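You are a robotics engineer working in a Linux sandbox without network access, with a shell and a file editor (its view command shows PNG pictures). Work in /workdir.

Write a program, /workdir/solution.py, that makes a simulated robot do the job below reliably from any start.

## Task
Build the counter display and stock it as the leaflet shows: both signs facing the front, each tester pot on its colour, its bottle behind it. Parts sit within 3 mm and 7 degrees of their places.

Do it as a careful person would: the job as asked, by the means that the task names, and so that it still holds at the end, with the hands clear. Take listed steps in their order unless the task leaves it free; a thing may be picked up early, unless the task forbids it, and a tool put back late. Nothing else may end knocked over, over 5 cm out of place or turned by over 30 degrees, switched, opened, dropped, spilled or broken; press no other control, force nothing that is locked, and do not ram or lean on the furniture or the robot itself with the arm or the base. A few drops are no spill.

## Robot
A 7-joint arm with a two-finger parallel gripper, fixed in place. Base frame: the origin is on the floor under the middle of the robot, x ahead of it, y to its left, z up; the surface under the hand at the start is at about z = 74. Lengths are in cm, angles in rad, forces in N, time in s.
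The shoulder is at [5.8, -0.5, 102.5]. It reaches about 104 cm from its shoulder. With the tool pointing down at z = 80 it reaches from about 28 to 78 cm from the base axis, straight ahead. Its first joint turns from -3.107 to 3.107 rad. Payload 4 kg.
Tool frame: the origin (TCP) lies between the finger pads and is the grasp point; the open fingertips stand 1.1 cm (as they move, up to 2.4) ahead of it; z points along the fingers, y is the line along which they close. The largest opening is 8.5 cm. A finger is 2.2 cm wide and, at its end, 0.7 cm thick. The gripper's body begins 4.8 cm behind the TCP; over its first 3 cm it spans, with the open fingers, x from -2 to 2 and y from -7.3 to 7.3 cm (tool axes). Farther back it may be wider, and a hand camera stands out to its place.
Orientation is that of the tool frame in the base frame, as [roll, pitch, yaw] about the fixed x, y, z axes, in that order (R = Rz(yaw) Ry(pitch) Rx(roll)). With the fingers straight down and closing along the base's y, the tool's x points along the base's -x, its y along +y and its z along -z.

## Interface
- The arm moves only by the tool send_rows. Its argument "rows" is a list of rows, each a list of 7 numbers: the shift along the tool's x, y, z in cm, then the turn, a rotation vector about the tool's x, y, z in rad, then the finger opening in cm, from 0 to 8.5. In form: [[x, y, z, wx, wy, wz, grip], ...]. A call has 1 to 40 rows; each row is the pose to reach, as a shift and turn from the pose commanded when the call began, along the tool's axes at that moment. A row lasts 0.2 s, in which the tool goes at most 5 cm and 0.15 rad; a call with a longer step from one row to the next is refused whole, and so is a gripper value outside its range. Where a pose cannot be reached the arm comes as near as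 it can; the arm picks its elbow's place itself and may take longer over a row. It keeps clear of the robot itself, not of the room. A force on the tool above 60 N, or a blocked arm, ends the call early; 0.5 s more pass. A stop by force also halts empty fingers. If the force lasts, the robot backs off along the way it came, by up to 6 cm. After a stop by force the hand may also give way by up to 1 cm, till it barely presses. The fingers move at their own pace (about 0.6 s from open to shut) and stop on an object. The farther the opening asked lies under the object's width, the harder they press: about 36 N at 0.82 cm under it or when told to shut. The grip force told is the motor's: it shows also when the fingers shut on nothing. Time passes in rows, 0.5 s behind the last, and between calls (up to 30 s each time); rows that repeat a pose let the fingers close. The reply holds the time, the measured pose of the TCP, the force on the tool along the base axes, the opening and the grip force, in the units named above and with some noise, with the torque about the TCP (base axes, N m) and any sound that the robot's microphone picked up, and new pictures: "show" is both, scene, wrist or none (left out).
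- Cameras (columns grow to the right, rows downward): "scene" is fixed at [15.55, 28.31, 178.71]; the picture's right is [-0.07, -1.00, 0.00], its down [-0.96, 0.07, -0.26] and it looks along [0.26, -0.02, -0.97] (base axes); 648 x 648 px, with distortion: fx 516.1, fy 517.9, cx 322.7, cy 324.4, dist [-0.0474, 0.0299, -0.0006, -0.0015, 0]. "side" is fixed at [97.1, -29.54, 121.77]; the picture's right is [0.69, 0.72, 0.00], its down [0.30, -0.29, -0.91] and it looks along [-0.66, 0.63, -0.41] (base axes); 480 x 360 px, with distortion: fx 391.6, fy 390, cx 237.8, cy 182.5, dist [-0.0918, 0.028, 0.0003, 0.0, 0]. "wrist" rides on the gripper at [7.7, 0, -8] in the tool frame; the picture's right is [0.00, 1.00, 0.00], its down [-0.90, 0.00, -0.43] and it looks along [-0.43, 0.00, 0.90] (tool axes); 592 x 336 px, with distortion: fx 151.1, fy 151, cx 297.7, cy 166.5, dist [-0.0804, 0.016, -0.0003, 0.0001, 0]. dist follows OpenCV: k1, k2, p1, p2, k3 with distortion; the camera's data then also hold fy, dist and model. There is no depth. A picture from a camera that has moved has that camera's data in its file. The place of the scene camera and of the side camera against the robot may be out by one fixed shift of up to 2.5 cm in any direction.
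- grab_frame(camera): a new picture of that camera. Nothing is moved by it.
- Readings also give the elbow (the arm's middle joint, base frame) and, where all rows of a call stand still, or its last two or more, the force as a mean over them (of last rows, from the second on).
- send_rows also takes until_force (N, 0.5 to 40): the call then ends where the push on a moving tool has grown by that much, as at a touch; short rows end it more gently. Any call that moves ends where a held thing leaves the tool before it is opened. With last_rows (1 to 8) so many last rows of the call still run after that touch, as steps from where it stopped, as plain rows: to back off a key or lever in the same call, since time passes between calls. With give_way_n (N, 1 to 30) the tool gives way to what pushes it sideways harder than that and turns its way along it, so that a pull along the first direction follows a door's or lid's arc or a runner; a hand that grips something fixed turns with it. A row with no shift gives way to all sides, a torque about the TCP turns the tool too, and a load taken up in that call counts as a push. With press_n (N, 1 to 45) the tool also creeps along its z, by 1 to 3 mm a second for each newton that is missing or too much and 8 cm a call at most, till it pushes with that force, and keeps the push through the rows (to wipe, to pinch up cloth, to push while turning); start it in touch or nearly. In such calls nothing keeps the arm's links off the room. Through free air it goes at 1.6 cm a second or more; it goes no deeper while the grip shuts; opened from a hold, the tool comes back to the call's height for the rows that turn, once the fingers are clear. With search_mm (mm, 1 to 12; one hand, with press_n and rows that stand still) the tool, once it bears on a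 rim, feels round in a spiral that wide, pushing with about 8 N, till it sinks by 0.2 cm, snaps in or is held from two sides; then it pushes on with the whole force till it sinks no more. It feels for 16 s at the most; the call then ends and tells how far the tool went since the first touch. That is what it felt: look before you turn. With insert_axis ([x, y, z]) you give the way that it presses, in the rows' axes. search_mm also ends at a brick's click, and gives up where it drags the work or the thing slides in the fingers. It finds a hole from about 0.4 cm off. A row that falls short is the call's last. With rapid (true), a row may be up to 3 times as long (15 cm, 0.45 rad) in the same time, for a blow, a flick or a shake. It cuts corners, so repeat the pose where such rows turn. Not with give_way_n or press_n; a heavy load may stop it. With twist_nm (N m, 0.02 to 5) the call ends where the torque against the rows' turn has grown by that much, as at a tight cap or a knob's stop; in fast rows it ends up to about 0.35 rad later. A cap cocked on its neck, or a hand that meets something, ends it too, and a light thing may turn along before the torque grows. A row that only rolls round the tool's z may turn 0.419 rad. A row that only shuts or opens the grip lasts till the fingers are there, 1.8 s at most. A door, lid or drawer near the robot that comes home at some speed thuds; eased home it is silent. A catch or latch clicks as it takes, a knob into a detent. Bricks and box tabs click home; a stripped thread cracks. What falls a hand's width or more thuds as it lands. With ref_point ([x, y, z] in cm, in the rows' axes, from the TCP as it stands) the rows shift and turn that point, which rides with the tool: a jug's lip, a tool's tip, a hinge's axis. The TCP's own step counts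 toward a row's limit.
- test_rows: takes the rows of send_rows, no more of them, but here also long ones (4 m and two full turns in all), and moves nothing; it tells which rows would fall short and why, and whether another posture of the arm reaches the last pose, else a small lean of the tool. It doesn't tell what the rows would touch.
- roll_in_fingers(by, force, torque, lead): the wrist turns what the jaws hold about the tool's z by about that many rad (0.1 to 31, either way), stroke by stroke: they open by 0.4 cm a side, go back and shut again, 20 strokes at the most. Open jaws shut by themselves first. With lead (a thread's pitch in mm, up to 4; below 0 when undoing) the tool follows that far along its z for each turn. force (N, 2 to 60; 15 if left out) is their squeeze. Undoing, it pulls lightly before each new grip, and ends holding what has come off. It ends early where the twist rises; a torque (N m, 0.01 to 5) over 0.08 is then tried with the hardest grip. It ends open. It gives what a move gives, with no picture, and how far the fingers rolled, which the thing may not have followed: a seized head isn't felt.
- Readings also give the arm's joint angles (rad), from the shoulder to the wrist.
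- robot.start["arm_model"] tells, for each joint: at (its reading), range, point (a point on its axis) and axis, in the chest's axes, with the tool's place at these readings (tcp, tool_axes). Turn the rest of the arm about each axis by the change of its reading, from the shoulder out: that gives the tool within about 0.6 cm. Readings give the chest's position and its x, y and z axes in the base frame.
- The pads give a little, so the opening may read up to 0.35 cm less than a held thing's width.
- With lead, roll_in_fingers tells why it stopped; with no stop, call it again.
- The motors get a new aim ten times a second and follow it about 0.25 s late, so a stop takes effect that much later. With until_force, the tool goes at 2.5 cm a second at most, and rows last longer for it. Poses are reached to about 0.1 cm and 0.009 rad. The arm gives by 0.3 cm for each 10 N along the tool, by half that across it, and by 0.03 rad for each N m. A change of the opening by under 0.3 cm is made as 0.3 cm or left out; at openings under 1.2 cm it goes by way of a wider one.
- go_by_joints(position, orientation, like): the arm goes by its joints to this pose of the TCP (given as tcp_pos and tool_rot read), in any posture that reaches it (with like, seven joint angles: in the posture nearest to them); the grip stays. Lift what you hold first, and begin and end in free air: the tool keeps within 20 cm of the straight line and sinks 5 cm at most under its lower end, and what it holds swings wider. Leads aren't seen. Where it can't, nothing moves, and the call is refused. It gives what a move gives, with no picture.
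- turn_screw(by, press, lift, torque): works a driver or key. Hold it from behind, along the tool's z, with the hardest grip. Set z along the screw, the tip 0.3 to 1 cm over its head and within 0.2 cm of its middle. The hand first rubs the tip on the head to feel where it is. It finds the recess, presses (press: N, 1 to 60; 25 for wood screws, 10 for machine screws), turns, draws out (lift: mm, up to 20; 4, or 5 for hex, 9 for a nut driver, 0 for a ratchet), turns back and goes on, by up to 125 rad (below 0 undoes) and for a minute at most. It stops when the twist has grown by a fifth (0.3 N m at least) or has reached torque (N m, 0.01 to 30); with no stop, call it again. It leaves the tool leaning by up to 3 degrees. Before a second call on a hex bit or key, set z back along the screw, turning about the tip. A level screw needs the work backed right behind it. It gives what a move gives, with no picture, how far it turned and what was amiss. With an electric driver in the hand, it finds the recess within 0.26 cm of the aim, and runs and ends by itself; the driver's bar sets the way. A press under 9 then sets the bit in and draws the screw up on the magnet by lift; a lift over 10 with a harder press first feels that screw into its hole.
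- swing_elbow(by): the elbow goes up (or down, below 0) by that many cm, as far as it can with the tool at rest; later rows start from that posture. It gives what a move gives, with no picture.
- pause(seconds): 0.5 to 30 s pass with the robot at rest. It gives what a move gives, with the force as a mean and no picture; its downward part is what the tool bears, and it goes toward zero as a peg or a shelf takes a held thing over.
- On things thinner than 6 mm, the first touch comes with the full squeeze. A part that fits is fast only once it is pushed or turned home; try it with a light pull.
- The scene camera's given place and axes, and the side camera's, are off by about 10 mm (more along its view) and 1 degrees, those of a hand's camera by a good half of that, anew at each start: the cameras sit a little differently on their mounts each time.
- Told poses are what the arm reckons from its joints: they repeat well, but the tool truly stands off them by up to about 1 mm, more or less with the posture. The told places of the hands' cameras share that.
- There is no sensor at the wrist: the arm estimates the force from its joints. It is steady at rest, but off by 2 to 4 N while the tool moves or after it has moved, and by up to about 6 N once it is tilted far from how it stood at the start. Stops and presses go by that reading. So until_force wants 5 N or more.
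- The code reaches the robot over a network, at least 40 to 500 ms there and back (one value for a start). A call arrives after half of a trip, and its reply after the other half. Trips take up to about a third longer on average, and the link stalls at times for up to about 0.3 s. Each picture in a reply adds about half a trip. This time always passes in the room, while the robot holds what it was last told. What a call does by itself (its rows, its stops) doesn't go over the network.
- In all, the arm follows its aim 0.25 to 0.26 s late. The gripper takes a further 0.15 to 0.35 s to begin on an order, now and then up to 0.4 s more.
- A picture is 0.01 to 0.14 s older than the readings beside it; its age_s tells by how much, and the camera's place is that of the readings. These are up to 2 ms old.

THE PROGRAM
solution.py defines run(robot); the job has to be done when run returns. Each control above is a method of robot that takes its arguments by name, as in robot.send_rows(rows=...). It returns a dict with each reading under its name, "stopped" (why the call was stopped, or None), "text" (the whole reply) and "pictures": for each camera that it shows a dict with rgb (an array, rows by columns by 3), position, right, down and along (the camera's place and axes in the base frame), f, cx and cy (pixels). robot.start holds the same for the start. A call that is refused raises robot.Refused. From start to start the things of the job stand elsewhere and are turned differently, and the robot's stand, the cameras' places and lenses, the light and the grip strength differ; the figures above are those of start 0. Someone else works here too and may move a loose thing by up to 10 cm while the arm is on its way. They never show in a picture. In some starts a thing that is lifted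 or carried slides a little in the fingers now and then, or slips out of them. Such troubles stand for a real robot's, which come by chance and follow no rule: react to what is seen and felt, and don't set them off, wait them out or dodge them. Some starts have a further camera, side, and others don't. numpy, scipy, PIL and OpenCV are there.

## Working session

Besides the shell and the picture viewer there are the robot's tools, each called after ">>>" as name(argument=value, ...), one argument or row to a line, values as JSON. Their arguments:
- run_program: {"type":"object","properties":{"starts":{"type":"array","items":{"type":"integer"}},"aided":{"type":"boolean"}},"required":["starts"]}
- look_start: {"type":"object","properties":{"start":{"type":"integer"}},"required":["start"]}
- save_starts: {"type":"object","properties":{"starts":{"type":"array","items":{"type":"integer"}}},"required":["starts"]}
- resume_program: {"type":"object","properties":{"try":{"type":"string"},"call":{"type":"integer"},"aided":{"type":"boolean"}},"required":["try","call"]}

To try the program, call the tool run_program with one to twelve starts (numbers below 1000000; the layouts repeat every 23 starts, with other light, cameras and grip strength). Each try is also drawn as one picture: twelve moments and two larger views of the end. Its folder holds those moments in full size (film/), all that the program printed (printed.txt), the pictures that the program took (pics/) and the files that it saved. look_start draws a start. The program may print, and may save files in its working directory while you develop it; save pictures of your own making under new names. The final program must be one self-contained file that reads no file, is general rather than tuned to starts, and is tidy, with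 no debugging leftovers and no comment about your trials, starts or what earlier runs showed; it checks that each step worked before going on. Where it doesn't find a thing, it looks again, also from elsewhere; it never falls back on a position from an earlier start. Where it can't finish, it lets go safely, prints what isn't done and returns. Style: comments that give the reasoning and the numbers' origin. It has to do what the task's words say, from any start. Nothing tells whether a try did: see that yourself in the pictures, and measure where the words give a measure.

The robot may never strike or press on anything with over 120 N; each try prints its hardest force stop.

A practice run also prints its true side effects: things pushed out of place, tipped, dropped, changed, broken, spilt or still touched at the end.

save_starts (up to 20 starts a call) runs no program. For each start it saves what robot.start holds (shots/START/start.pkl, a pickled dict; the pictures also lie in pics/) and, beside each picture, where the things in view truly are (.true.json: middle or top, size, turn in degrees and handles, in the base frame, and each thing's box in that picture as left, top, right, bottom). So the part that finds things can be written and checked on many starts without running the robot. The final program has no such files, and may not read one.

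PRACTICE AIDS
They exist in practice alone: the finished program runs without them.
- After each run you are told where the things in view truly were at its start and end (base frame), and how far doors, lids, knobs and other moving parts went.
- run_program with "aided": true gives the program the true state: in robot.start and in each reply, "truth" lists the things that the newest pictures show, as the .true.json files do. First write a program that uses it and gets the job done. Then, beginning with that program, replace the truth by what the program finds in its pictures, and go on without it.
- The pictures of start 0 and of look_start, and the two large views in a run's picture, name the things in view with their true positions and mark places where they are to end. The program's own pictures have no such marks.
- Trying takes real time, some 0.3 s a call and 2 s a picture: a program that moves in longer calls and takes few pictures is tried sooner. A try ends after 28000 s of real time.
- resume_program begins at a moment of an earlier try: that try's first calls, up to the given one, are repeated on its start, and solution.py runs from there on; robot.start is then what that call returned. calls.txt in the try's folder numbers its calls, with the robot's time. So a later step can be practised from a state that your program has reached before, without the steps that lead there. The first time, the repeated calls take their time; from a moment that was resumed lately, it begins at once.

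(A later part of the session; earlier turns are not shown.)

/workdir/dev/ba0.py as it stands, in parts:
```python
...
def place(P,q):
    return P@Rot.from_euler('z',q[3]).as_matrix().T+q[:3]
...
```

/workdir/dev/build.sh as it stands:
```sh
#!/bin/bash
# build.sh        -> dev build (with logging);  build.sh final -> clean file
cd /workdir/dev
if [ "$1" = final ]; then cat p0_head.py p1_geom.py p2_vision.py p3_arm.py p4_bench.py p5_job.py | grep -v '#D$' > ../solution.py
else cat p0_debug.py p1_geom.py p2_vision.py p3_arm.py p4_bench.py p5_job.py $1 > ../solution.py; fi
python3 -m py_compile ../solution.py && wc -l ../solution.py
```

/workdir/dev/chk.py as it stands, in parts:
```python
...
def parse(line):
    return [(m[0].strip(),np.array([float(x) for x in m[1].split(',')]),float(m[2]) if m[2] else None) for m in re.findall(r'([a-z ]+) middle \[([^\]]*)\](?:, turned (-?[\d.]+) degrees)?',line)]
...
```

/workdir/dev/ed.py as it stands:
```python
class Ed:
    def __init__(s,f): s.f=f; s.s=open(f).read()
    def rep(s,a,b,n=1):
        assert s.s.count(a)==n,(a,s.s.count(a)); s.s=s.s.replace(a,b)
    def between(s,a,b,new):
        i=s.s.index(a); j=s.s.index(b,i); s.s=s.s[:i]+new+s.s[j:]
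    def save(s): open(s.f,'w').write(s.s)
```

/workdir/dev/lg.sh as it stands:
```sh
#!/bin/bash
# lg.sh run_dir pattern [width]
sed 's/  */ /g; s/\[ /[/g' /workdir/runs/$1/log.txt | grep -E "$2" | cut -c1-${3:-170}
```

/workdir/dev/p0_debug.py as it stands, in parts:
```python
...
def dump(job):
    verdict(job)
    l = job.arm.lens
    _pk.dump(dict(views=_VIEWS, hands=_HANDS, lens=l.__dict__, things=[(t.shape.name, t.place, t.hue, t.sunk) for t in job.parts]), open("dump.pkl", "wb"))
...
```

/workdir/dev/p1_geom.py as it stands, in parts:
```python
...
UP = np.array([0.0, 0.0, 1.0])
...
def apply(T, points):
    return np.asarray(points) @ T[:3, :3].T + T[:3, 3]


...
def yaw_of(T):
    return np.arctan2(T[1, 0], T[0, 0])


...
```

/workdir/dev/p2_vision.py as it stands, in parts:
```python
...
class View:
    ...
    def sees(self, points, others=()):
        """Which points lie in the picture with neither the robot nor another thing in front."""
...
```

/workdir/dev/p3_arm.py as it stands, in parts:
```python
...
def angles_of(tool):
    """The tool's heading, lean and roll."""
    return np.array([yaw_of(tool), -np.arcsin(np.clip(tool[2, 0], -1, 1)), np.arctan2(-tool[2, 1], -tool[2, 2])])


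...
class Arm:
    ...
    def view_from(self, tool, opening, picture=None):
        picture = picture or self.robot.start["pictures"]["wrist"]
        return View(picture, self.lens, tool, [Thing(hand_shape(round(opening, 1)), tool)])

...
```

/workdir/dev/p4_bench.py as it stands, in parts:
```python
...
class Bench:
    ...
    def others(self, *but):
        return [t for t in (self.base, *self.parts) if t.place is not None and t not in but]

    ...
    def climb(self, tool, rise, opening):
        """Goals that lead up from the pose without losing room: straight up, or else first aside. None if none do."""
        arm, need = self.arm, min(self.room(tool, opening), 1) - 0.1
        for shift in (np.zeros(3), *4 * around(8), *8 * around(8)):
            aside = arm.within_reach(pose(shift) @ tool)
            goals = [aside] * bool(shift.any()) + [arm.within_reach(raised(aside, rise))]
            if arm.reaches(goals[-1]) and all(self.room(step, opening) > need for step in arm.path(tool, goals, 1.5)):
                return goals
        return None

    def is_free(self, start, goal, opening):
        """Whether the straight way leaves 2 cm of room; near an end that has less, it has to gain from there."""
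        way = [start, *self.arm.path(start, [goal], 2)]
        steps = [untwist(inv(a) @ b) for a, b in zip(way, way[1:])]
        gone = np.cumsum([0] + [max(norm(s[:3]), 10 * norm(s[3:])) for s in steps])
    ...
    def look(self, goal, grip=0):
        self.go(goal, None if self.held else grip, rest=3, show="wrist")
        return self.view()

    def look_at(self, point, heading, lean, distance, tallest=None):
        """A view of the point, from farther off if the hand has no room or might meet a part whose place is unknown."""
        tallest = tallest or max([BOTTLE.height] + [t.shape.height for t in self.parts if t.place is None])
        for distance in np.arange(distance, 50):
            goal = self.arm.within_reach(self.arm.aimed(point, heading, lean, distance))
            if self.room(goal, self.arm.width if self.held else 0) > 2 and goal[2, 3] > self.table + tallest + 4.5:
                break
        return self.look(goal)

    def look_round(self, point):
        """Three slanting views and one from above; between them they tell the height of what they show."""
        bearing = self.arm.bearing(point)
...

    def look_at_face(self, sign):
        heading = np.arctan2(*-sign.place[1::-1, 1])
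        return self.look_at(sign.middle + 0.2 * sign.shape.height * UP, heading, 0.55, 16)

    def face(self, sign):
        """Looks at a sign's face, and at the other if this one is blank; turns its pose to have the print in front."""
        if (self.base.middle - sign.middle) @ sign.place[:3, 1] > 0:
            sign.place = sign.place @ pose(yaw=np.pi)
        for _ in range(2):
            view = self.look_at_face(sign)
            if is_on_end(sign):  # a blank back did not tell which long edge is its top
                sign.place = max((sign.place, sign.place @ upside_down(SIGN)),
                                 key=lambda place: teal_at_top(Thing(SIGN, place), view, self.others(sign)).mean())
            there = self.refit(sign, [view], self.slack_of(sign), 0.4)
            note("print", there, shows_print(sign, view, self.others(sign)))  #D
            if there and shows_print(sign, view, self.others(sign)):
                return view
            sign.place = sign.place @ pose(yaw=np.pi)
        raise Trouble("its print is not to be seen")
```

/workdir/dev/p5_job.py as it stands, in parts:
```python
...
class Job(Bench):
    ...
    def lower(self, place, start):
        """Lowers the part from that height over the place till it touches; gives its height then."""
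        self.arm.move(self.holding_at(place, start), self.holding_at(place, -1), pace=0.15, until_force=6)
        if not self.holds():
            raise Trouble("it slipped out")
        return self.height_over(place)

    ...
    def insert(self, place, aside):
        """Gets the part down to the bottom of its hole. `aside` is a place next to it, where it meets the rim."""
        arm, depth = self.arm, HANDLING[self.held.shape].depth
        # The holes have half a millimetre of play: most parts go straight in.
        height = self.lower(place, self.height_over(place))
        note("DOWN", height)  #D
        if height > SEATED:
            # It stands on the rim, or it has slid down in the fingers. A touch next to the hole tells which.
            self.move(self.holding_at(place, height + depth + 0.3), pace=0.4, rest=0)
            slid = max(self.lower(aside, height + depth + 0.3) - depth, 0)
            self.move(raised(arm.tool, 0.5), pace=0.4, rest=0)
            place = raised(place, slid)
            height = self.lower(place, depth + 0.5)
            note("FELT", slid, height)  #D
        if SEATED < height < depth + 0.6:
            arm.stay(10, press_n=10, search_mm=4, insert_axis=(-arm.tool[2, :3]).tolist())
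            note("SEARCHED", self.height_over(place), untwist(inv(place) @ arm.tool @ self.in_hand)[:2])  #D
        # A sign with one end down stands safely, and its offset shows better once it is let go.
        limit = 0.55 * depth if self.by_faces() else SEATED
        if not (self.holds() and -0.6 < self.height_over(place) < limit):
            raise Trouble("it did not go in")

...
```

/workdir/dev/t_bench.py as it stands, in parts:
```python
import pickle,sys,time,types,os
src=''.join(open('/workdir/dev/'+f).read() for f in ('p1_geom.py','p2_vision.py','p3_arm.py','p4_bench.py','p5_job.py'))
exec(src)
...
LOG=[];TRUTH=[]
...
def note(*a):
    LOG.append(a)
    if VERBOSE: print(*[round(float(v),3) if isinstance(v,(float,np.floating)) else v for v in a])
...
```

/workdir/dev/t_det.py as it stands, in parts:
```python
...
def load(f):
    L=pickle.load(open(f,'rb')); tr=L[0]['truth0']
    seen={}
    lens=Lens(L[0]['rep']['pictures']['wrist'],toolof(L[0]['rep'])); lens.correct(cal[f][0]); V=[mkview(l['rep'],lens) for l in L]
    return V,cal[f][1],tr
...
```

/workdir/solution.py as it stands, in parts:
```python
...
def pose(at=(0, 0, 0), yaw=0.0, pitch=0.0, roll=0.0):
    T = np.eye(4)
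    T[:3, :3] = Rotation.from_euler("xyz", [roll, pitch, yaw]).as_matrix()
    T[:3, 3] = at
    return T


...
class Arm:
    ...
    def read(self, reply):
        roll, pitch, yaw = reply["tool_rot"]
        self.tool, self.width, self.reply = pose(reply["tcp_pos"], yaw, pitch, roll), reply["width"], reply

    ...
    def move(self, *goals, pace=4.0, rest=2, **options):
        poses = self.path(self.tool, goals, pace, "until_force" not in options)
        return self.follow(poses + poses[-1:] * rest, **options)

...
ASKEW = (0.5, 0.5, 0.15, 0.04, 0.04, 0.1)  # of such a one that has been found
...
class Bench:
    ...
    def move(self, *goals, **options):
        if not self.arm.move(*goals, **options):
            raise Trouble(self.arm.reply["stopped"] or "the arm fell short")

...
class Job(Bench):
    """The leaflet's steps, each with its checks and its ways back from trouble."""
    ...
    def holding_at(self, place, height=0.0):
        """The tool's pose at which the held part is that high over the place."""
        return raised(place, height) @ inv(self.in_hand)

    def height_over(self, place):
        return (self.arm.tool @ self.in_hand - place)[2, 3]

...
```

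```bash
cd /workdir/dev; cat > /tmp/e.py <<'EOF'
from ed import Ed
e = Ed('p4_bench.py')
e.rep('''    def look_at(self, point, heading, lean, distance, tallest=None):
        """A view of the point, from farther off if the hand has no room or might meet a part whose place is unknown."""
''', '''    def viewpoint(self, point, heading, lean, distance, tallest=None):
        """The pose for a view of the point; farther off if the hand has no room or might meet a part not yet found."""
''')
e.rep('''                break
        return self.look(goal)

    def look_round''', '''                break
        return goal

    def look_at(self, *aim):
        return self.look(self.viewpoint(*aim))

    def look_round''')
e.rep('''    def look_at_face(self, sign):
        heading = np.arctan2(*-sign.place[1::-1, 1])
        return self.look_at(sign.middle + 0.2 * sign.shape.height * UP, heading, 0.55, 16)
''', '''    def look_at_face(self, sign):
        """A slanting view of the sign's front; a steeper one, or one from aside, if something would hide it."""
        heading, aim = np.arctan2(*-sign.place[1::-1, 1]), sign.middle + 0.2 * sign.shape.height * UP
        front = apply(sign.place, sign.shape.half * [(x, -1, 1.5) for x in (-0.7, 0, 0.7)])
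        goals = [self.viewpoint(aim, heading + turn, lean, 16) for turn in (0, -0.8, 0.8) for lean in (0.55, 0.25)]
        note("FACE", [int(self.arm.view_from(goal, 0).sees(front, self.others(sign)).sum()) for goal in goals])  #D
        return self.look(max(goals, key=lambda goal: self.arm.view_from(goal, 0).sees(front, self.others(sign)).sum()))
''')
e.rep('''        if (self.base.middle - sign.middle) @ sign.place[:3, 1] > 0:
''', '''        if sign.home is None and (self.base.middle - sign.middle) @ sign.place[:3, 1] > 0:  # the nearer look first
''')
e.save()
e = Ed('p5_job.py')
e.rep('''            slid = max(self.lower(aside, height + depth + 0.3) - depth, 0)
''', '''            slid = max(self.lower(aside, height + depth + 0.3) - depth, -0.15)  # the touches push it up a little
''')
e.save()
EOF
PYTHONPATH=. python3 /tmp/e.py; grep -n "look_at(" p4_bench.py p5_job.py | cut -c1-150; cd ../runs; for r in 030_* 029_*; do echo $r $(grep -E "^print" $r/log.txt | head -6| tr -s ' ' | sed 's/print //; s/True/T/g; s/False/F/g' | tr '\n' ';'); done; grep -h -B12 "^FELT" 030_*/log.txt 029_*/log.txt | grep -E "FELT" | tr '\n' ';'
```

```text
p4_bench.py:168:    def look_at(self, *aim):
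p4_bench.py:176:        return [self.look_at(point, bearing + turn, lean, 21) for turn, lean in turns[::order]]
p4_bench.py:246:        close = [self.look_at(middle, bearing + turn, lean, distance, BOTTLE.height) for turn, lean, distance in
p4_bench.py:373:            if self.spot_base([self.look_at(middle, heading, lean, 28)]):
p5_job.py:632:        views = [self.look_at(middle, front + turn, 0.35, 22) for turn in (-0.6, 0.6)]
030_start120 T T;T T;
030_start125 T T;T T;F F;T T;F F;T F;
030_start129 T T;T T;
030_start130 T T;T T;
030_start131 T T;T T;
030_start132 T T;T T;
030_start133 T T;T T;
030_start134 T T;T T;
030_start135 T T;T T;
030_start136 T T;T T;
029_start116 T T;T T;T T;
029_start120 T T;
029_start121 T T;T T;
029_start122 T T;T T;
029_start123 T T;T T;
029_start124 T T;T T;
029_start125 T T;T T;
029_start126 T T;T T;
029_start127 T T;T T;
029_start128 T T;T T;
FELT 0 0.978;FELT 1.094 -0.0;FELT 0.386 0.013;FELT 1.1 0.622;FELT 0 -0.08;FELT 0 0.124;FELT 0.605 -0.01;FELT 0 0.685;FELT 0 0.652;FELT 0.672 0.011;FELT 1.087 0.871;FELT 0.241 -0.009;FELT 0.23 0.007;FELT 0.207 0.782;FELT 0 0.75;FELT 0 -0.024;FELT 0.328 -0.019;FELT 0 0.682;FELT 0.385 -0.109;FELT 0 -0.113;FELT 0.268 -0.025;FELT 0.049 0.011;FELT 0.243 0.72;FELT 0 0.635;
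```

```bash
cd /workdir/dev; cat > x_askew2.py <<'EOF'

# ---- practice hook: the front sign's first go ends with one end on the rim
_insert = Job.insert
def _insert2(self, place, aside):
    if self.held is self.sign and not _STATE.get("askew"):
        _STATE["askew"] = 1
        d = 0.3 if int(abs(self.robot.start["pictures"]["scene"]["position"][0]) * 1000) % 2 else -0.3
        place = place @ pose((d, 0, 0))
        self.arm.move(self.holding_at(place, self.height_over(place)), self.holding_at(place, 0.25), pace=0.15, until_force=12)
        note("FORCED ASKEW", d, self.height_over(place))
        return
    _insert(self, place, aside)
Job.insert = _insert2
EOF
./build.sh x_askew2.py; python3 -c "import ast;ast.parse(open('/workdir/solution.py').read())"; awk 'length>120 && !/#D$/' p[1-5]*.py
```

```text
1886 ../solution.py
```

>>> run_program(
  starts=[125,137,138,139],
)

```text
start 125: the program ran to its end; ended at 662 s after 193 calls; force stops 0; side effects: none; picture: runs/031_start125/film.png
truly, at the start (base frame, cm): display base middle [46.7, 34.5, 74.9], turned 26.0 degrees; display side middle [23.3, 53.7, 77.8], turned -45.0 degrees; display side middle [18.0, 48.4, 77.8], turned -45.0 degrees; display step middle [32.2, 50.6, 75.1], turned 45.0 degrees; header board middle [22.4, 60.3, 80.9], turned 45.0 degrees; front sign middle [31.5, 61.9, 76.0], turned 45.0 degrees; tester pot middle [62.0, 11.3, 76.0], turned -27.0 degrees; tester bottle middle [76.3, 14.7, 78.0], turned -47.0 degrees; tester pot middle [75.4, 24.8, 76.0], turned -47.0 degrees; tester bottle middle [62.7, 2.1, 78.0], turned -47.0 degrees; tester pot middle [57.2, 7.9, 76.0], turned -47.0 degrees; tester bottle middle [80.9, 18.9, 78.0], turned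 -47.0 degrees; tester pot middle [66.3, 16.3, 76.0], turned -47.0 degrees; tester bottle middle [67.2, 6.3, 78.0], turned -47.0 degrees; tester pot middle [70.9, 20.6, 76.0], turned -47.0 degrees; tester bottle middle [71.8, 10.5, 78.0], turned -47.0 degrees
truly, at the end (base frame, cm): display base middle [46.7, 34.5, 74.9], turned 26.0 degrees; display side middle [56.3, 44.0, 78.0], turned -154.0 degrees; display side middle [33.3, 32.8, 78.0], turned -154.0 degrees; display step middle [44.8, 38.5, 81.0], turned 26.0 degrees; header board middle [44.0, 40.1, 87.0], turned 26.0 degrees; front sign middle [49.4, 28.8, 76.4], turned 26.0 degrees; tester pot middle [39.2, 28.0, 76.6], turned -121.0 degrees; tester bottle middle [36.5, 33.4, 84.5], turned 10.0 degrees; tester pot middle [43.6, 30.1, 76.6], turned 38.0 degrees; tester bottle middle [40.9, 35.5, 84.5], turned -125.0 degrees; tester pot middle [47.9, 32.2, 76.6], turned 149.0 degrees; tester bottle middle [45.2, 37.6, 84.5], turned 100.0 degrees; tester pot middle [52.2, 34.3, 76.6], turned -122.0 degrees; tester bottle middle [49.5, 39.7, 84.5], turned -150.0 degrees; tester pot middle [56.5, 36.3, 76.6], turned 40.0 degrees; tester bottle middle [53.8, 41.9, 84.5], turned 10.0 degrees

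start 137: the program ran to its end; ended at 817 s after 237 calls; force stops 0; side effects: none; picture: runs/031_start137/film.png
truly, at the start (base frame, cm): display base middle [52.5, 27.3, 74.9], turned 51.0 degrees; display side middle [23.3, 53.7, 77.8], turned -45.0 degrees; display side middle [18.0, 48.4, 77.8], turned -45.0 degrees; display step middle [32.2, 50.6, 75.1], turned 45.0 degrees; header board middle [22.4, 60.3, 80.9], turned 45.0 degrees; front sign middle [31.5, 61.9, 76.0], turned 45.0 degrees; tester pot middle [61.7, 11.8, 76.0], turned -41.0 degrees; tester bottle middle [75.9, 15.9, 78.0], turned -41.0 degrees; tester pot middle [74.0, 25.8, 76.0], turned -41.0 degrees; tester bottle middle [63.7, 1.9, 78.0], turned -41.0 degrees; tester pot middle [57.7, 7.1, 76.0], turned -41.0 degrees; tester bottle middle [80.0, 20.5, 78.0], turned -41.0 degrees; tester pot middle [65.5, 17.6, 76.0], turned -72.0 degrees; tester bottle middle [67.8, 6.5, 78.0], turned -41.0 degrees; tester pot middle [69.9, 21.1, 76.0], turned -41.0 degrees; tester bottle middle [71.8, 11.2, 78.0], turned -41.0 degrees
truly, at the end (base frame, cm): display base middle [52.6, 27.3, 74.9], turned 51.0 degrees; display side middle [41.2, 20.1, 78.0], turned 51.0 degrees; display side middle [57.4, 40.0, 78.0], turned -129.0 degrees; display step middle [49.3, 30.1, 81.0], turned 51.0 degrees; header board middle [47.9, 31.3, 87.0], turned 51.0 degrees; front sign middle [57.5, 23.3, 76.4], turned 51.0 degrees; tester pot middle [48.6, 18.2, 76.6], turned -123.0 degrees; tester bottle middle [44.0, 22.0, 84.5], turned 40.0 degrees; tester pot middle [51.6, 22.0, 76.6], turned 70.0 degrees; tester bottle middle [47.0, 25.8, 84.5], turned -110.0 degrees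; tester pot middle [54.6, 25.7, 76.6], turned 29.0 degrees; tester bottle middle [50.0, 29.5, 84.5], turned 130.0 degrees; tester pot middle [57.6, 29.4, 76.6], turned 56.0 degrees; tester bottle middle [53.1, 33.2, 84.5], turned 30.0 degrees; tester pot middle [60.7, 33.0, 76.6], turned -139.0 degrees; tester bottle middle [56.1, 37.0, 84.5], turned -46.0 degrees

start 138: the program ran to its end; ended at 981 s after 243 calls; force stops 0; side effects: none; picture: runs/031_start138/film.png
truly, at the start (base frame, cm): display base middle [46.8, 34.7, 74.9], turned -133.0 degrees; display side middle [19.8, 57.3, 77.8], turned -45.0 degrees; display side middle [14.5, 52.0, 77.8], turned -45.0 degrees; display step middle [28.6, 54.1, 75.1], turned 45.0 degrees; header board middle [18.9, 63.8, 80.9], turned 45.0 degrees; front sign middle [27.9, 65.4, 76.0], turned 45.0 degrees; tester pot middle [58.5, 16.3, 76.0], turned -48.0 degrees; tester bottle middle [73.1, 18.6, 78.0], turned -48.0 degrees; tester pot middle [72.4, 28.7, 76.0], turned -48.0 degrees; tester bottle middle [59.2, 6.2, 78.0], turned -48.0 degrees; tester pot middle [53.8, 10.9, 76.0], turned 131.0 degrees; tester bottle middle [77.7, 25.0, 78.0], turned 129.0 degrees; tester pot middle [63.1, 20.5, 76.0], turned -48.0 degrees; tester bottle middle [63.8, 10.4, 78.0], turned -48.0 degrees; tester pot middle [67.7, 24.6, 76.0], turned -48.0 degrees; tester bottle middle [68.4, 14.5, 78.0], turned -48.0 degrees
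truly, at the end (base frame, cm): display base middle [46.8, 34.7, 74.9], turned -133.0 degrees; display side middle [58.7, 41.1, 78.0], turned -133.0 degrees; display side middle [41.1, 22.5, 78.0], turned -133.0 degrees; display step middle [49.9, 31.8, 81.0], turned -134.0 degrees; header board middle [51.2, 30.6, 87.0], turned -134.0 degrees; front sign middle [42.2, 39.1, 76.4], turned -134.0 degrees; tester pot middle [51.5, 43.5, 76.6], turned 29.0 degrees; tester bottle middle [55.7, 39.4, 84.5], turned -167.0 degrees; tester pot middle [48.2, 40.0, 76.6], turned -102.0 degrees; tester bottle middle [52.5, 35.9, 84.5], turned 30.0 degrees; tester pot middle [44.8, 36.5, 76.6], turned 47.0 degrees; tester bottle middle [49.1, 32.4, 84.5], turned 115.0 degrees; tester pot middle [41.5, 33.0, 76.6], turned 105.0 degrees; tester bottle middle [45.9, 28.9, 84.5], turned -162.0 degrees; tester pot middle [38.3, 29.6, 76.6], turned -120.0 degrees; tester bottle middle [42.6, 25.5, 84.5], turned 137.0 degrees

start 139: the program ran to its end; ended at 911 s after 254 calls; force stops 0; side effects: none; picture: runs/031_start139/film.png
truly, at the start (base frame, cm): display base middle [48.4, 37.6, 74.9], turned -146.0 degrees; display side middle [19.8, 64.3, 77.8], turned -45.0 degrees; display side middle [14.5, 59.0, 77.8], turned -45.0 degrees; display step middle [28.7, 61.2, 75.1], turned 45.0 degrees; header board middle [18.9, 70.9, 80.9], turned 45.0 degrees; front sign middle [27.9, 72.5, 76.0], turned 45.0 degrees; tester pot middle [57.8, 23.2, 76.0], turned -47.0 degrees; tester bottle middle [72.4, 25.8, 78.0], turned -47.0 degrees; tester pot middle [71.5, 35.8, 76.0], turned -47.0 degrees; tester bottle middle [58.7, 13.2, 78.0], turned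 -47.0 degrees; tester pot middle [53.3, 19.0, 76.0], turned -47.0 degrees; tester bottle middle [76.9, 30.0, 78.0], turned -47.0 degrees; tester pot middle [62.4, 27.4, 76.0], turned -47.0 degrees; tester bottle middle [63.3, 17.4, 78.0], turned -47.0 degrees; tester pot middle [67.0, 31.6, 76.0], turned -47.0 degrees; tester bottle middle [67.8, 21.6, 78.0], turned -47.0 degrees
truly, at the end (base frame, cm): display base middle [48.4, 37.7, 74.9], turned -146.0 degrees; display side middle [61.4, 41.3, 78.0], turned -146.0 degrees; display side middle [40.2, 26.9, 78.0], turned -146.0 degrees; display step middle [50.8, 34.2, 81.0], turned -146.0 degrees; header board middle [51.8, 32.7, 87.0], turned -146.0 degrees; front sign middle [44.9, 42.9, 76.4], turned -146.0 degrees; tester pot middle [54.9, 45.2, 76.6], turned 66.0 degrees; tester bottle middle [58.2, 40.4, 84.5], turned -178.0 degrees; tester pot middle [51.0, 42.5, 76.6], turned -134.0 degrees; tester bottle middle [54.2, 37.6, 84.5], turned -175.0 degrees; tester pot middle [47.0, 39.7, 76.6], turned 83.0 degrees; tester bottle middle [50.4, 35.0, 84.5], turned -88.0 degrees; tester pot middle [42.9, 37.2, 76.6], turned -131.0 degrees; tester bottle middle [46.4, 32.3, 84.5], turned -176.0 degrees; tester pot middle [39.0, 34.4, 76.6], turned -158.0 degrees; tester bottle middle [42.4, 29.6, 84.5], turned 87.0 degrees
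```

```bash
cd /workdir/dev; for s in 125 137 138 139; do echo "== $s"; cat ../runs/031_start$s/printed.txt; ./lg.sh 031_start$s '.' 150 > /tmp/l.txt; grep -E "TROUBLE|FACE" /tmp/l.txt | tr '\n' ';'; echo; n=$(grep -n "FORCED" /tmp/l.txt | head -1 | cut -d: -f1); tail -n +$n /tmp/l.txt | grep -E "FORCED|SEAT front|ASKEW|STAGE|plan|DOWN|FELT|SEARCH|print|LEAN"; done
```

```text
== 125
FACE [3, 3, 3, 3, 3, 3];FACE [3, 3, 3, 3, 3, 3];FACE [3, 3, 3, 3, 3, 3];FACE [3, 3, 3, 3, 3, 3];
FORCED ASKEW -0.3 0.305
SEAT front sign 0.824 110 0.317 
ASKEW? 0.406 [0.16 -0.195 0.341 0.004 -0.067 0.002] 
ASKEW? 0.497 [-0.453 -0.05 0.48 -0.005 0.05 -0.01 ] 
SEAT front sign 0.849 84 0.24 
ASKEW? 0.844 [0.1 -0.116 0.388 0.002 -0.067 -0.007] 
LEAN 0.134
== 137
FACE [3, 3, 3, 3, 3, 3];FACE [3, 3, 3, 3, 3, 3];TROUBLE pot it is not between the fingers [69.6 21.47 78.31] ;FACE [3, 3, 3, 3, 3, 3];FACE [3, 3, 3, 3, 3, 3];FACE [3, 3, 3, 3, 3, 3];FACE [3, 3, 3, 3, 3, 3];FACE [3, 3, 3, 3, 3, 3];
FORCED ASKEW -0.3 0.693
SEAT front sign 0.452 110 0.149 
ASKEW? 0.807 [-0.409 -0.043 0.401 -0.002 0.068 -0.005] 
print True True
STAGE front sign 1.598 takes 22 w 0.4 bite 0.799 lean [0. -0.048] -0.068 tilt 4.736 0.0
print True True
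plan front sign 2.324 lean -0.0 wind -0.34 0.453
DOWN -0.079
SEAT front sign 0.784 110 0.106 
ASKEW? 0.36 [-0.103 -0.005 0.389 -0. 0.07 -0.011] 
ASKEW? 0.618 [0.425 0.192 0.487 0.026 -0.048 0.013] 
SEAT front sign 0.899 84 0.057 
ASKEW? 0.85 [-0.194 -0.072 0.4 0.002 0.066 0.008] 
LEAN 0.219
== 138
FACE [3, 3, 3, 3, 3, 3];FACE [3, 3, 3, 3, 3, 3];TROUBLE pot it is not where it was [72.3 28.25 84.44] ;FACE [3, 3, 3, 3, 3, 3];FACE [3, 3, 3, 3, 3, 3];FACE [3, 3, 3, 3, 3, 3];FACE [3, 3, 3, 3, 3, 3];FACE [3, 3, 3, 3, 3, 3];
FORCED ASKEW -0.3 0.625
SEAT front sign 0.404 110 0.386 
ASKEW? 0.788 [-0.432 -0.063 0.406 -0.001 0.068 -0.004] 
print True True
STAGE front sign 1.615 takes 8 w 0.4 bite 0.799 lean [0. 0.054] 0.069 tilt 5.004 0.0
print True True
plan front sign 2.28 lean 0.15 wind -0.829 -0.015
DOWN -0.057
SEAT front sign 0.762 110 0.266 
ASKEW? 0.358 [0.166 -0.192 0.338 0.004 -0.066 -0.001] 
ASKEW? 0.522 [-0.478 -0.152 0.463 -0.032 0.048 -0.011] 
SEAT front sign 0.908 84 0.281 
ASKEW? 0.897 [-0.122 -0.109 0.388 0.003 0.066 0.009] 
LEAN 0.788
== 139
FACE [3, 3, 3, 3, 3, 3];FACE [3, 3, 3, 3, 3, 3];FACE [3, 3, 3, 3, 3, 3];FACE [3, 3, 3, 3, 3, 3];FACE [3, 3, 3, 3, 3, 3];FACE [3, 3, 3, 3, 3, 3];FACE [3, 3, 3, 3, 3, 3];FACE [3, 3, 3, 3, 3, 3];FACE [3, 3, 3, 3, 3, 3];
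FORCED ASKEW -0.3 0.558
SEAT front sign 0.218 107 0.587 
ASKEW? 0.757 [-0.579 0.03 0.443 -0.003 0.068 -0.005] 
print True True
STAGE front sign 1.516 takes 13 w 0.4 bite 0.799 lean [0. 0.051] 0.069 tilt 4.895 0.0
print True True
plan front sign 2.183 lean 0.0 wind -0.934 -0.242
DOWN -0.046
SEAT front sign 0.698 110 0.028 
ASKEW? 0.309 [0.151 -0.046 0.378 0.001 -0.068 0.004] 
ASKEW? 0.542 [0.347 0.17 0.473 0.037 -0.048 0.018] 
SEAT front sign 0.89 84 0.056 
ASKEW? 0.837 [-0.142 -0.094 0.39 0.003 0.066 0.01 ] 
LEAN 0.122
```

```bash
cd /workdir/dev; export OMP_NUM_THREADS=1; cat > t_face.py <<'EOF'
from t_bench import *
import t_bench
D=pickle.load(open('/workdir/runs/030_start125/dump.pkl','rb'))
st=pickle.load(open('/workdir/shots/10/start.pkl','rb'))
job=Job(types.SimpleNamespace(start=st)); job.arm.lens.__dict__.update(D['lens'])
job.base.place=pose((46.7,34.5,73.95),np.radians(26)); job.table=73.95
for t,(n,p,h,s) in zip(job.parts,D['things']): t.place,t.hue,t.sunk=p,h,s
job.arm.width=0
job.look=lambda goal,grip=0: goal
for k in range(2):
    job.sign.place=job.sign.place@pose(yaw=np.pi)
    t=time.time(); g=job.look_at_face(job.sign); print(LOG[-1], np.degrees(yaw_of(job.sign.place)), job.sign.middle, g[:3,3], angles_of(g), time.time()-t)
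EOF
python3 t_face.py
```

```text
('FACE', [3, 3, 3, 3, 3, 3]) -134.98294870309704 [32.186 50.524 75.91 ] [31.155 52.294 85.726] [ 2.356  0.55  -0.   ] 0.05754852294921875
('FACE', [0, 3, 3, 3, 3, 3]) 45.01705129690297 [32.186 50.524 75.91 ] [31.224 50.746 85.899] [-0.785  0.25  -0.   ] 0.06684398651123047
```

```bash
cd /workdir/dev; sed -i 's/^        d = 0.3 if .*/        d = 0.35/' x_askew2.py; cat >> x_askew2.py <<'EOF'
_stages = Job.stages
def _stages2(self, thing):
    goals = _stages(self, thing)
    if thing is self.sign:  # the print toward the display
        goals = [(c, p) for c, p in goals if (self.base.middle - p[:3, 3]) @ p[:3, 1] < 0] or goals
    return goals
Job.stages = _stages2
EOF
./build.sh x_askew2.py
```

```text
1893 ../solution.py
```

>>> run_program(
  starts=[125,148],
)

```text
start 125: the program ran to its end; ended at 765 s after 222 calls; force stops 0; side effects: none; picture: runs/032_start125/film.png
truly, at the start (base frame, cm): display base middle [46.7, 34.5, 74.9], turned 26.0 degrees; display side middle [23.3, 53.7, 77.8], turned -45.0 degrees; display side middle [18.0, 48.4, 77.8], turned -45.0 degrees; display step middle [32.2, 50.6, 75.1], turned 45.0 degrees; header board middle [22.4, 60.3, 80.9], turned 45.0 degrees; front sign middle [31.5, 61.9, 76.0], turned 45.0 degrees; tester pot middle [62.0, 11.3, 76.0], turned -27.0 degrees; tester bottle middle [76.3, 14.7, 78.0], turned -47.0 degrees; tester pot middle [75.4, 24.8, 76.0], turned -47.0 degrees; tester bottle middle [62.7, 2.1, 78.0], turned -47.0 degrees; tester pot middle [57.2, 7.9, 76.0], turned -47.0 degrees; tester bottle middle [80.9, 18.9, 78.0], turned -47.0 degrees; tester pot middle [66.3, 16.3, 76.0], turned -47.0 degrees; tester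 bottle middle [67.2, 6.3, 78.0], turned -47.0 degrees; tester pot middle [70.9, 20.6, 76.0], turned -47.0 degrees; tester bottle middle [71.8, 10.5, 78.0], turned -47.0 degrees
truly, at the end (base frame, cm): display base middle [46.7, 34.5, 74.9], turned 26.0 degrees; display side middle [33.3, 32.8, 78.0], turned 26.0 degrees; display side middle [56.4, 44.0, 78.0], turned -154.0 degrees; display step middle [44.9, 38.4, 81.0], turned 26.0 degrees; header board middle [44.1, 40.0, 87.0], turned 26.0 degrees; front sign middle [49.4, 28.8, 76.4], turned 26.0 degrees; tester pot middle [39.2, 27.9, 76.6], turned -137.0 degrees; tester bottle middle [36.6, 33.3, 84.5], turned -5.0 degrees; tester pot middle [43.5, 30.1, 76.6], turned 39.0 degrees; tester bottle middle [41.0, 35.4, 84.5], turned -142.0 degrees; tester pot middle [47.9, 32.1, 76.6], turned 150.0 degrees; tester bottle middle [45.3, 37.5, 84.5], turned 10.0 degrees; tester pot middle [52.2, 34.3, 76.6], turned 57.0 degrees; tester bottle middle [49.6, 39.6, 84.5], turned -137.0 degrees; tester pot middle [56.4, 36.4, 76.6], turned 148.0 degrees; tester bottle middle [53.9, 41.8, 84.5], turned 174.0 degrees

start 148: the program ran to its end; ended at 766 s after 225 calls; force stops 0; side effects: none; picture: runs/032_start148/film.png
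truly, at the start (base frame, cm): display base middle [46.7, 34.5, 74.9], turned 26.0 degrees; display side middle [23.3, 53.7, 77.8], turned -45.0 degrees; display side middle [18.0, 48.4, 77.8], turned -45.0 degrees; display step middle [32.2, 50.6, 75.1], turned 45.0 degrees; header board middle [22.4, 60.3, 80.9], turned 45.0 degrees; front sign middle [31.5, 61.9, 76.0], turned 45.0 degrees; tester pot middle [62.0, 11.3, 76.0], turned -27.0 degrees; tester bottle middle [76.3, 14.7, 78.0], turned -47.0 degrees; tester pot middle [75.4, 24.8, 76.0], turned -47.0 degrees; tester bottle middle [62.7, 2.1, 78.0], turned -47.0 degrees; tester pot middle [57.2, 7.9, 76.0], turned -47.0 degrees; tester bottle middle [80.9, 18.9, 78.0], turned -47.0 degrees; tester pot middle [66.3, 16.4, 76.0], turned -47.0 degrees; tester bottle middle [67.2, 6.3, 78.0], turned -47.0 degrees; tester pot middle [70.9, 20.6, 76.0], turned -47.0 degrees; tester bottle middle [71.8, 10.5, 78.0], turned -47.0 degrees
truly, at the end (base frame, cm): display base middle [46.7, 34.5, 74.9], turned 26.0 degrees; display side middle [33.3, 32.7, 78.0], turned 26.0 degrees; display side middle [56.3, 44.0, 78.0], turned -154.0 degrees; display step middle [44.8, 38.4, 81.0], turned 26.0 degrees; header board middle [44.0, 40.0, 87.0], turned 26.0 degrees; front sign middle [49.5, 28.9, 76.4], turned 26.0 degrees; tester pot middle [39.3, 27.9, 76.6], turned -121.0 degrees; tester bottle middle [36.6, 33.3, 84.5], turned 10.0 degrees; tester pot middle [43.5, 30.1, 76.6], turned 39.0 degrees; tester bottle middle [40.9, 35.4, 84.5], turned -129.0 degrees; tester pot middle [47.8, 32.2, 76.6], turned 15.0 degrees; tester bottle middle [45.2, 37.6, 84.5], turned 100.0 degrees; tester pot middle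 [52.1, 34.3, 76.6], turned -122.0 degrees; tester bottle middle [49.5, 39.6, 84.5], turned -137.0 degrees; tester pot middle [56.5, 36.4, 76.6], turned 151.0 degrees; tester bottle middle [53.8, 41.8, 84.5], turned -61.0 degrees
```

```bash
cd /workdir/dev; for s in 125 148; do echo "== $s"; cat ../runs/032_start$s/printed.txt; ./lg.sh 032_start$s '.' 150 > /tmp/l.txt; grep -E "TROUBLE" /tmp/l.txt | tr '\n' ';'; echo; n=$(grep -n "FORCED" /tmp/l.txt | head -1 | cut -d: -f1); tail -n +$n /tmp/l.txt | grep -E "FORCED|SEAT front|FACE|STAGE|plan|DOWN|FELT|SEARCH|print|LEAN"; done
```

```text
== 125

FORCED ASKEW 0.35 0.489
FACE [3, 3, 3, 3, 3, 3]
SEAT front sign 0.353 110 0.276 
FACE [3, 3, 3, 3, 3, 3]
print True True
STAGE front sign 1.82 takes 9 w 0.4 bite 0.799 lean [0. -0.046] 0.07 tilt 4.771 0.0
FACE [0, 3, 3, 3, 3, 3]
print True True
plan front sign 2.37 lean 0.15 wind -0.312 -0.127
DOWN 0.776
FELT 0.113 -0.108
FACE [3, 3, 3, 3, 3, 3]
SEAT front sign 0.808 110 0.225 
SEAT front sign 0.932 84 0.218 
LEAN 0.159
== 148
TROUBLE pot it is not between the fingers [70.93 20.18 78.41] ;
FORCED ASKEW 0.35 0.735
FACE [3, 3, 3, 3, 3, 3]
SEAT front sign 0.365 110 0.193 
FACE [3, 3, 3, 3, 3, 3]
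print True True
STAGE front sign 1.605 takes 12 w 0.4 bite 0.799 lean [0. -0.047] 0.066 tilt 4.659 0.0
FACE [0, 3, 3, 3, 3, 3]
print True True
plan front sign 2.315 lean 0.0 wind -0.34 -0.14
DOWN -0.11
FACE [3, 3, 3, 3, 3, 3]
SEAT front sign 0.734 110 0.136 
SEAT front sign 0.929 84 0.231 
LEAN 0.087
```

```bash
cd /workdir/dev; ./build.sh final; cp /workdir/solution.py final_033.py; for f in p1_geom p2_vision p3_arm p4_bench p5_job; do cp $f.py v33_$f.txt; done; cd /workdir; awk 'length>120' solution.py; grep -nE "note\(|dump|truth|#D|open\(|pickle|_HANDS|\.log\b" solution.py; python3 -m pyflakes solution.py 2>&1 | head; python3 - <<'EOF'
import ast,re,collections
src=open('/workdir/solution.py').read()
t=ast.parse(src)
names=collections.Counter(re.findall(r'[A-Za-z_]\w*',src))
defs=set()
for n in ast.walk(t):
    if isinstance(n,(ast.FunctionDef,ast.ClassDef)): defs.add(n.name)
    if isinstance(n,ast.Name) and isinstance(n.ctx,ast.Store): defs.add(n.id)
    if isinstance(n,ast.Attribute) and isinstance(n.ctx,ast.Store): defs.add(n.attr)
    if isinstance(n,ast.alias): defs.add((n.asname or n.name))
    if isinstance(n,ast.arg): defs.add(n.arg)
print([d for d in defs if names[d]<2])
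EOF
sed -n 1,60p solution.py
```

```text
1800 ../solution.py
521:        rise = gaussian_filter1d(np.log(rgb[..., 0].clip(0) + 30), 1.5, axis=1, order=1) / cell
python3.13: No module named pyflakes
[]
"""Builds the counter display and stocks it, in the leaflet's order: sides, step, header board, bottles, pots, sign.

All is measured with the hand camera, by fitting the edges of the parts' models to its pictures. The camera is
first corrected on the base, since its told mount is off by ten times the play of the holes. Each part is then
measured from close by, taken, checked in the hand, lowered into its hole till it touches, and looked at in its
seat. What has slipped, fallen or been moved is looked for again and, if need be, stood up on a free spot first.

Lengths are in cm, angles in rad and forces in N; poses are in the robot's base frame unless a name says otherwise.
"""
import collections
import functools
import itertools

import cv2
import numpy as np
from scipy.ndimage import gaussian_filter1d, maximum_filter
from scipy.optimize import least_squares
from scipy.spatial.transform import Rotation

inv, norm = np.linalg.inv, np.linalg.norm
UP = np.array([0.0, 0.0, 1.0])


# ---------------------------------------------------------------- poses (4 x 4, cm)

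def pose(at=(0, 0, 0), yaw=0.0, pitch=0.0, roll=0.0):
    T = np.eye(4)
    T[:3, :3] = Rotation.from_euler("xyz", [roll, pitch, yaw]).as_matrix()
    T[:3, 3] = at
    return T


def twist(v):
    """The pose for a shift v[:3] and a rotation vector v[3:6]."""
    T = pose(v[:3])
    T[:3, :3] = Rotation.from_rotvec(v[3:6]).as_matrix()
    return T


def untwist(T):
    return np.r_[T[:3, 3], Rotation.from_matrix(T[:3, :3]).as_rotvec()]


def apply(T, points):
    return np.asarray(points) @ T[:3, :3].T + T[:3, 3]


def raised(T, dz):
    return pose((0, 0, dz)) @ T


def yaw_of(T):
    return np.arctan2(T[1, 0], T[0, 0])


def tilt_of(T):
    return np.arccos(np.clip(T[2, 2], -1, 1))


def wrap(angle):
```

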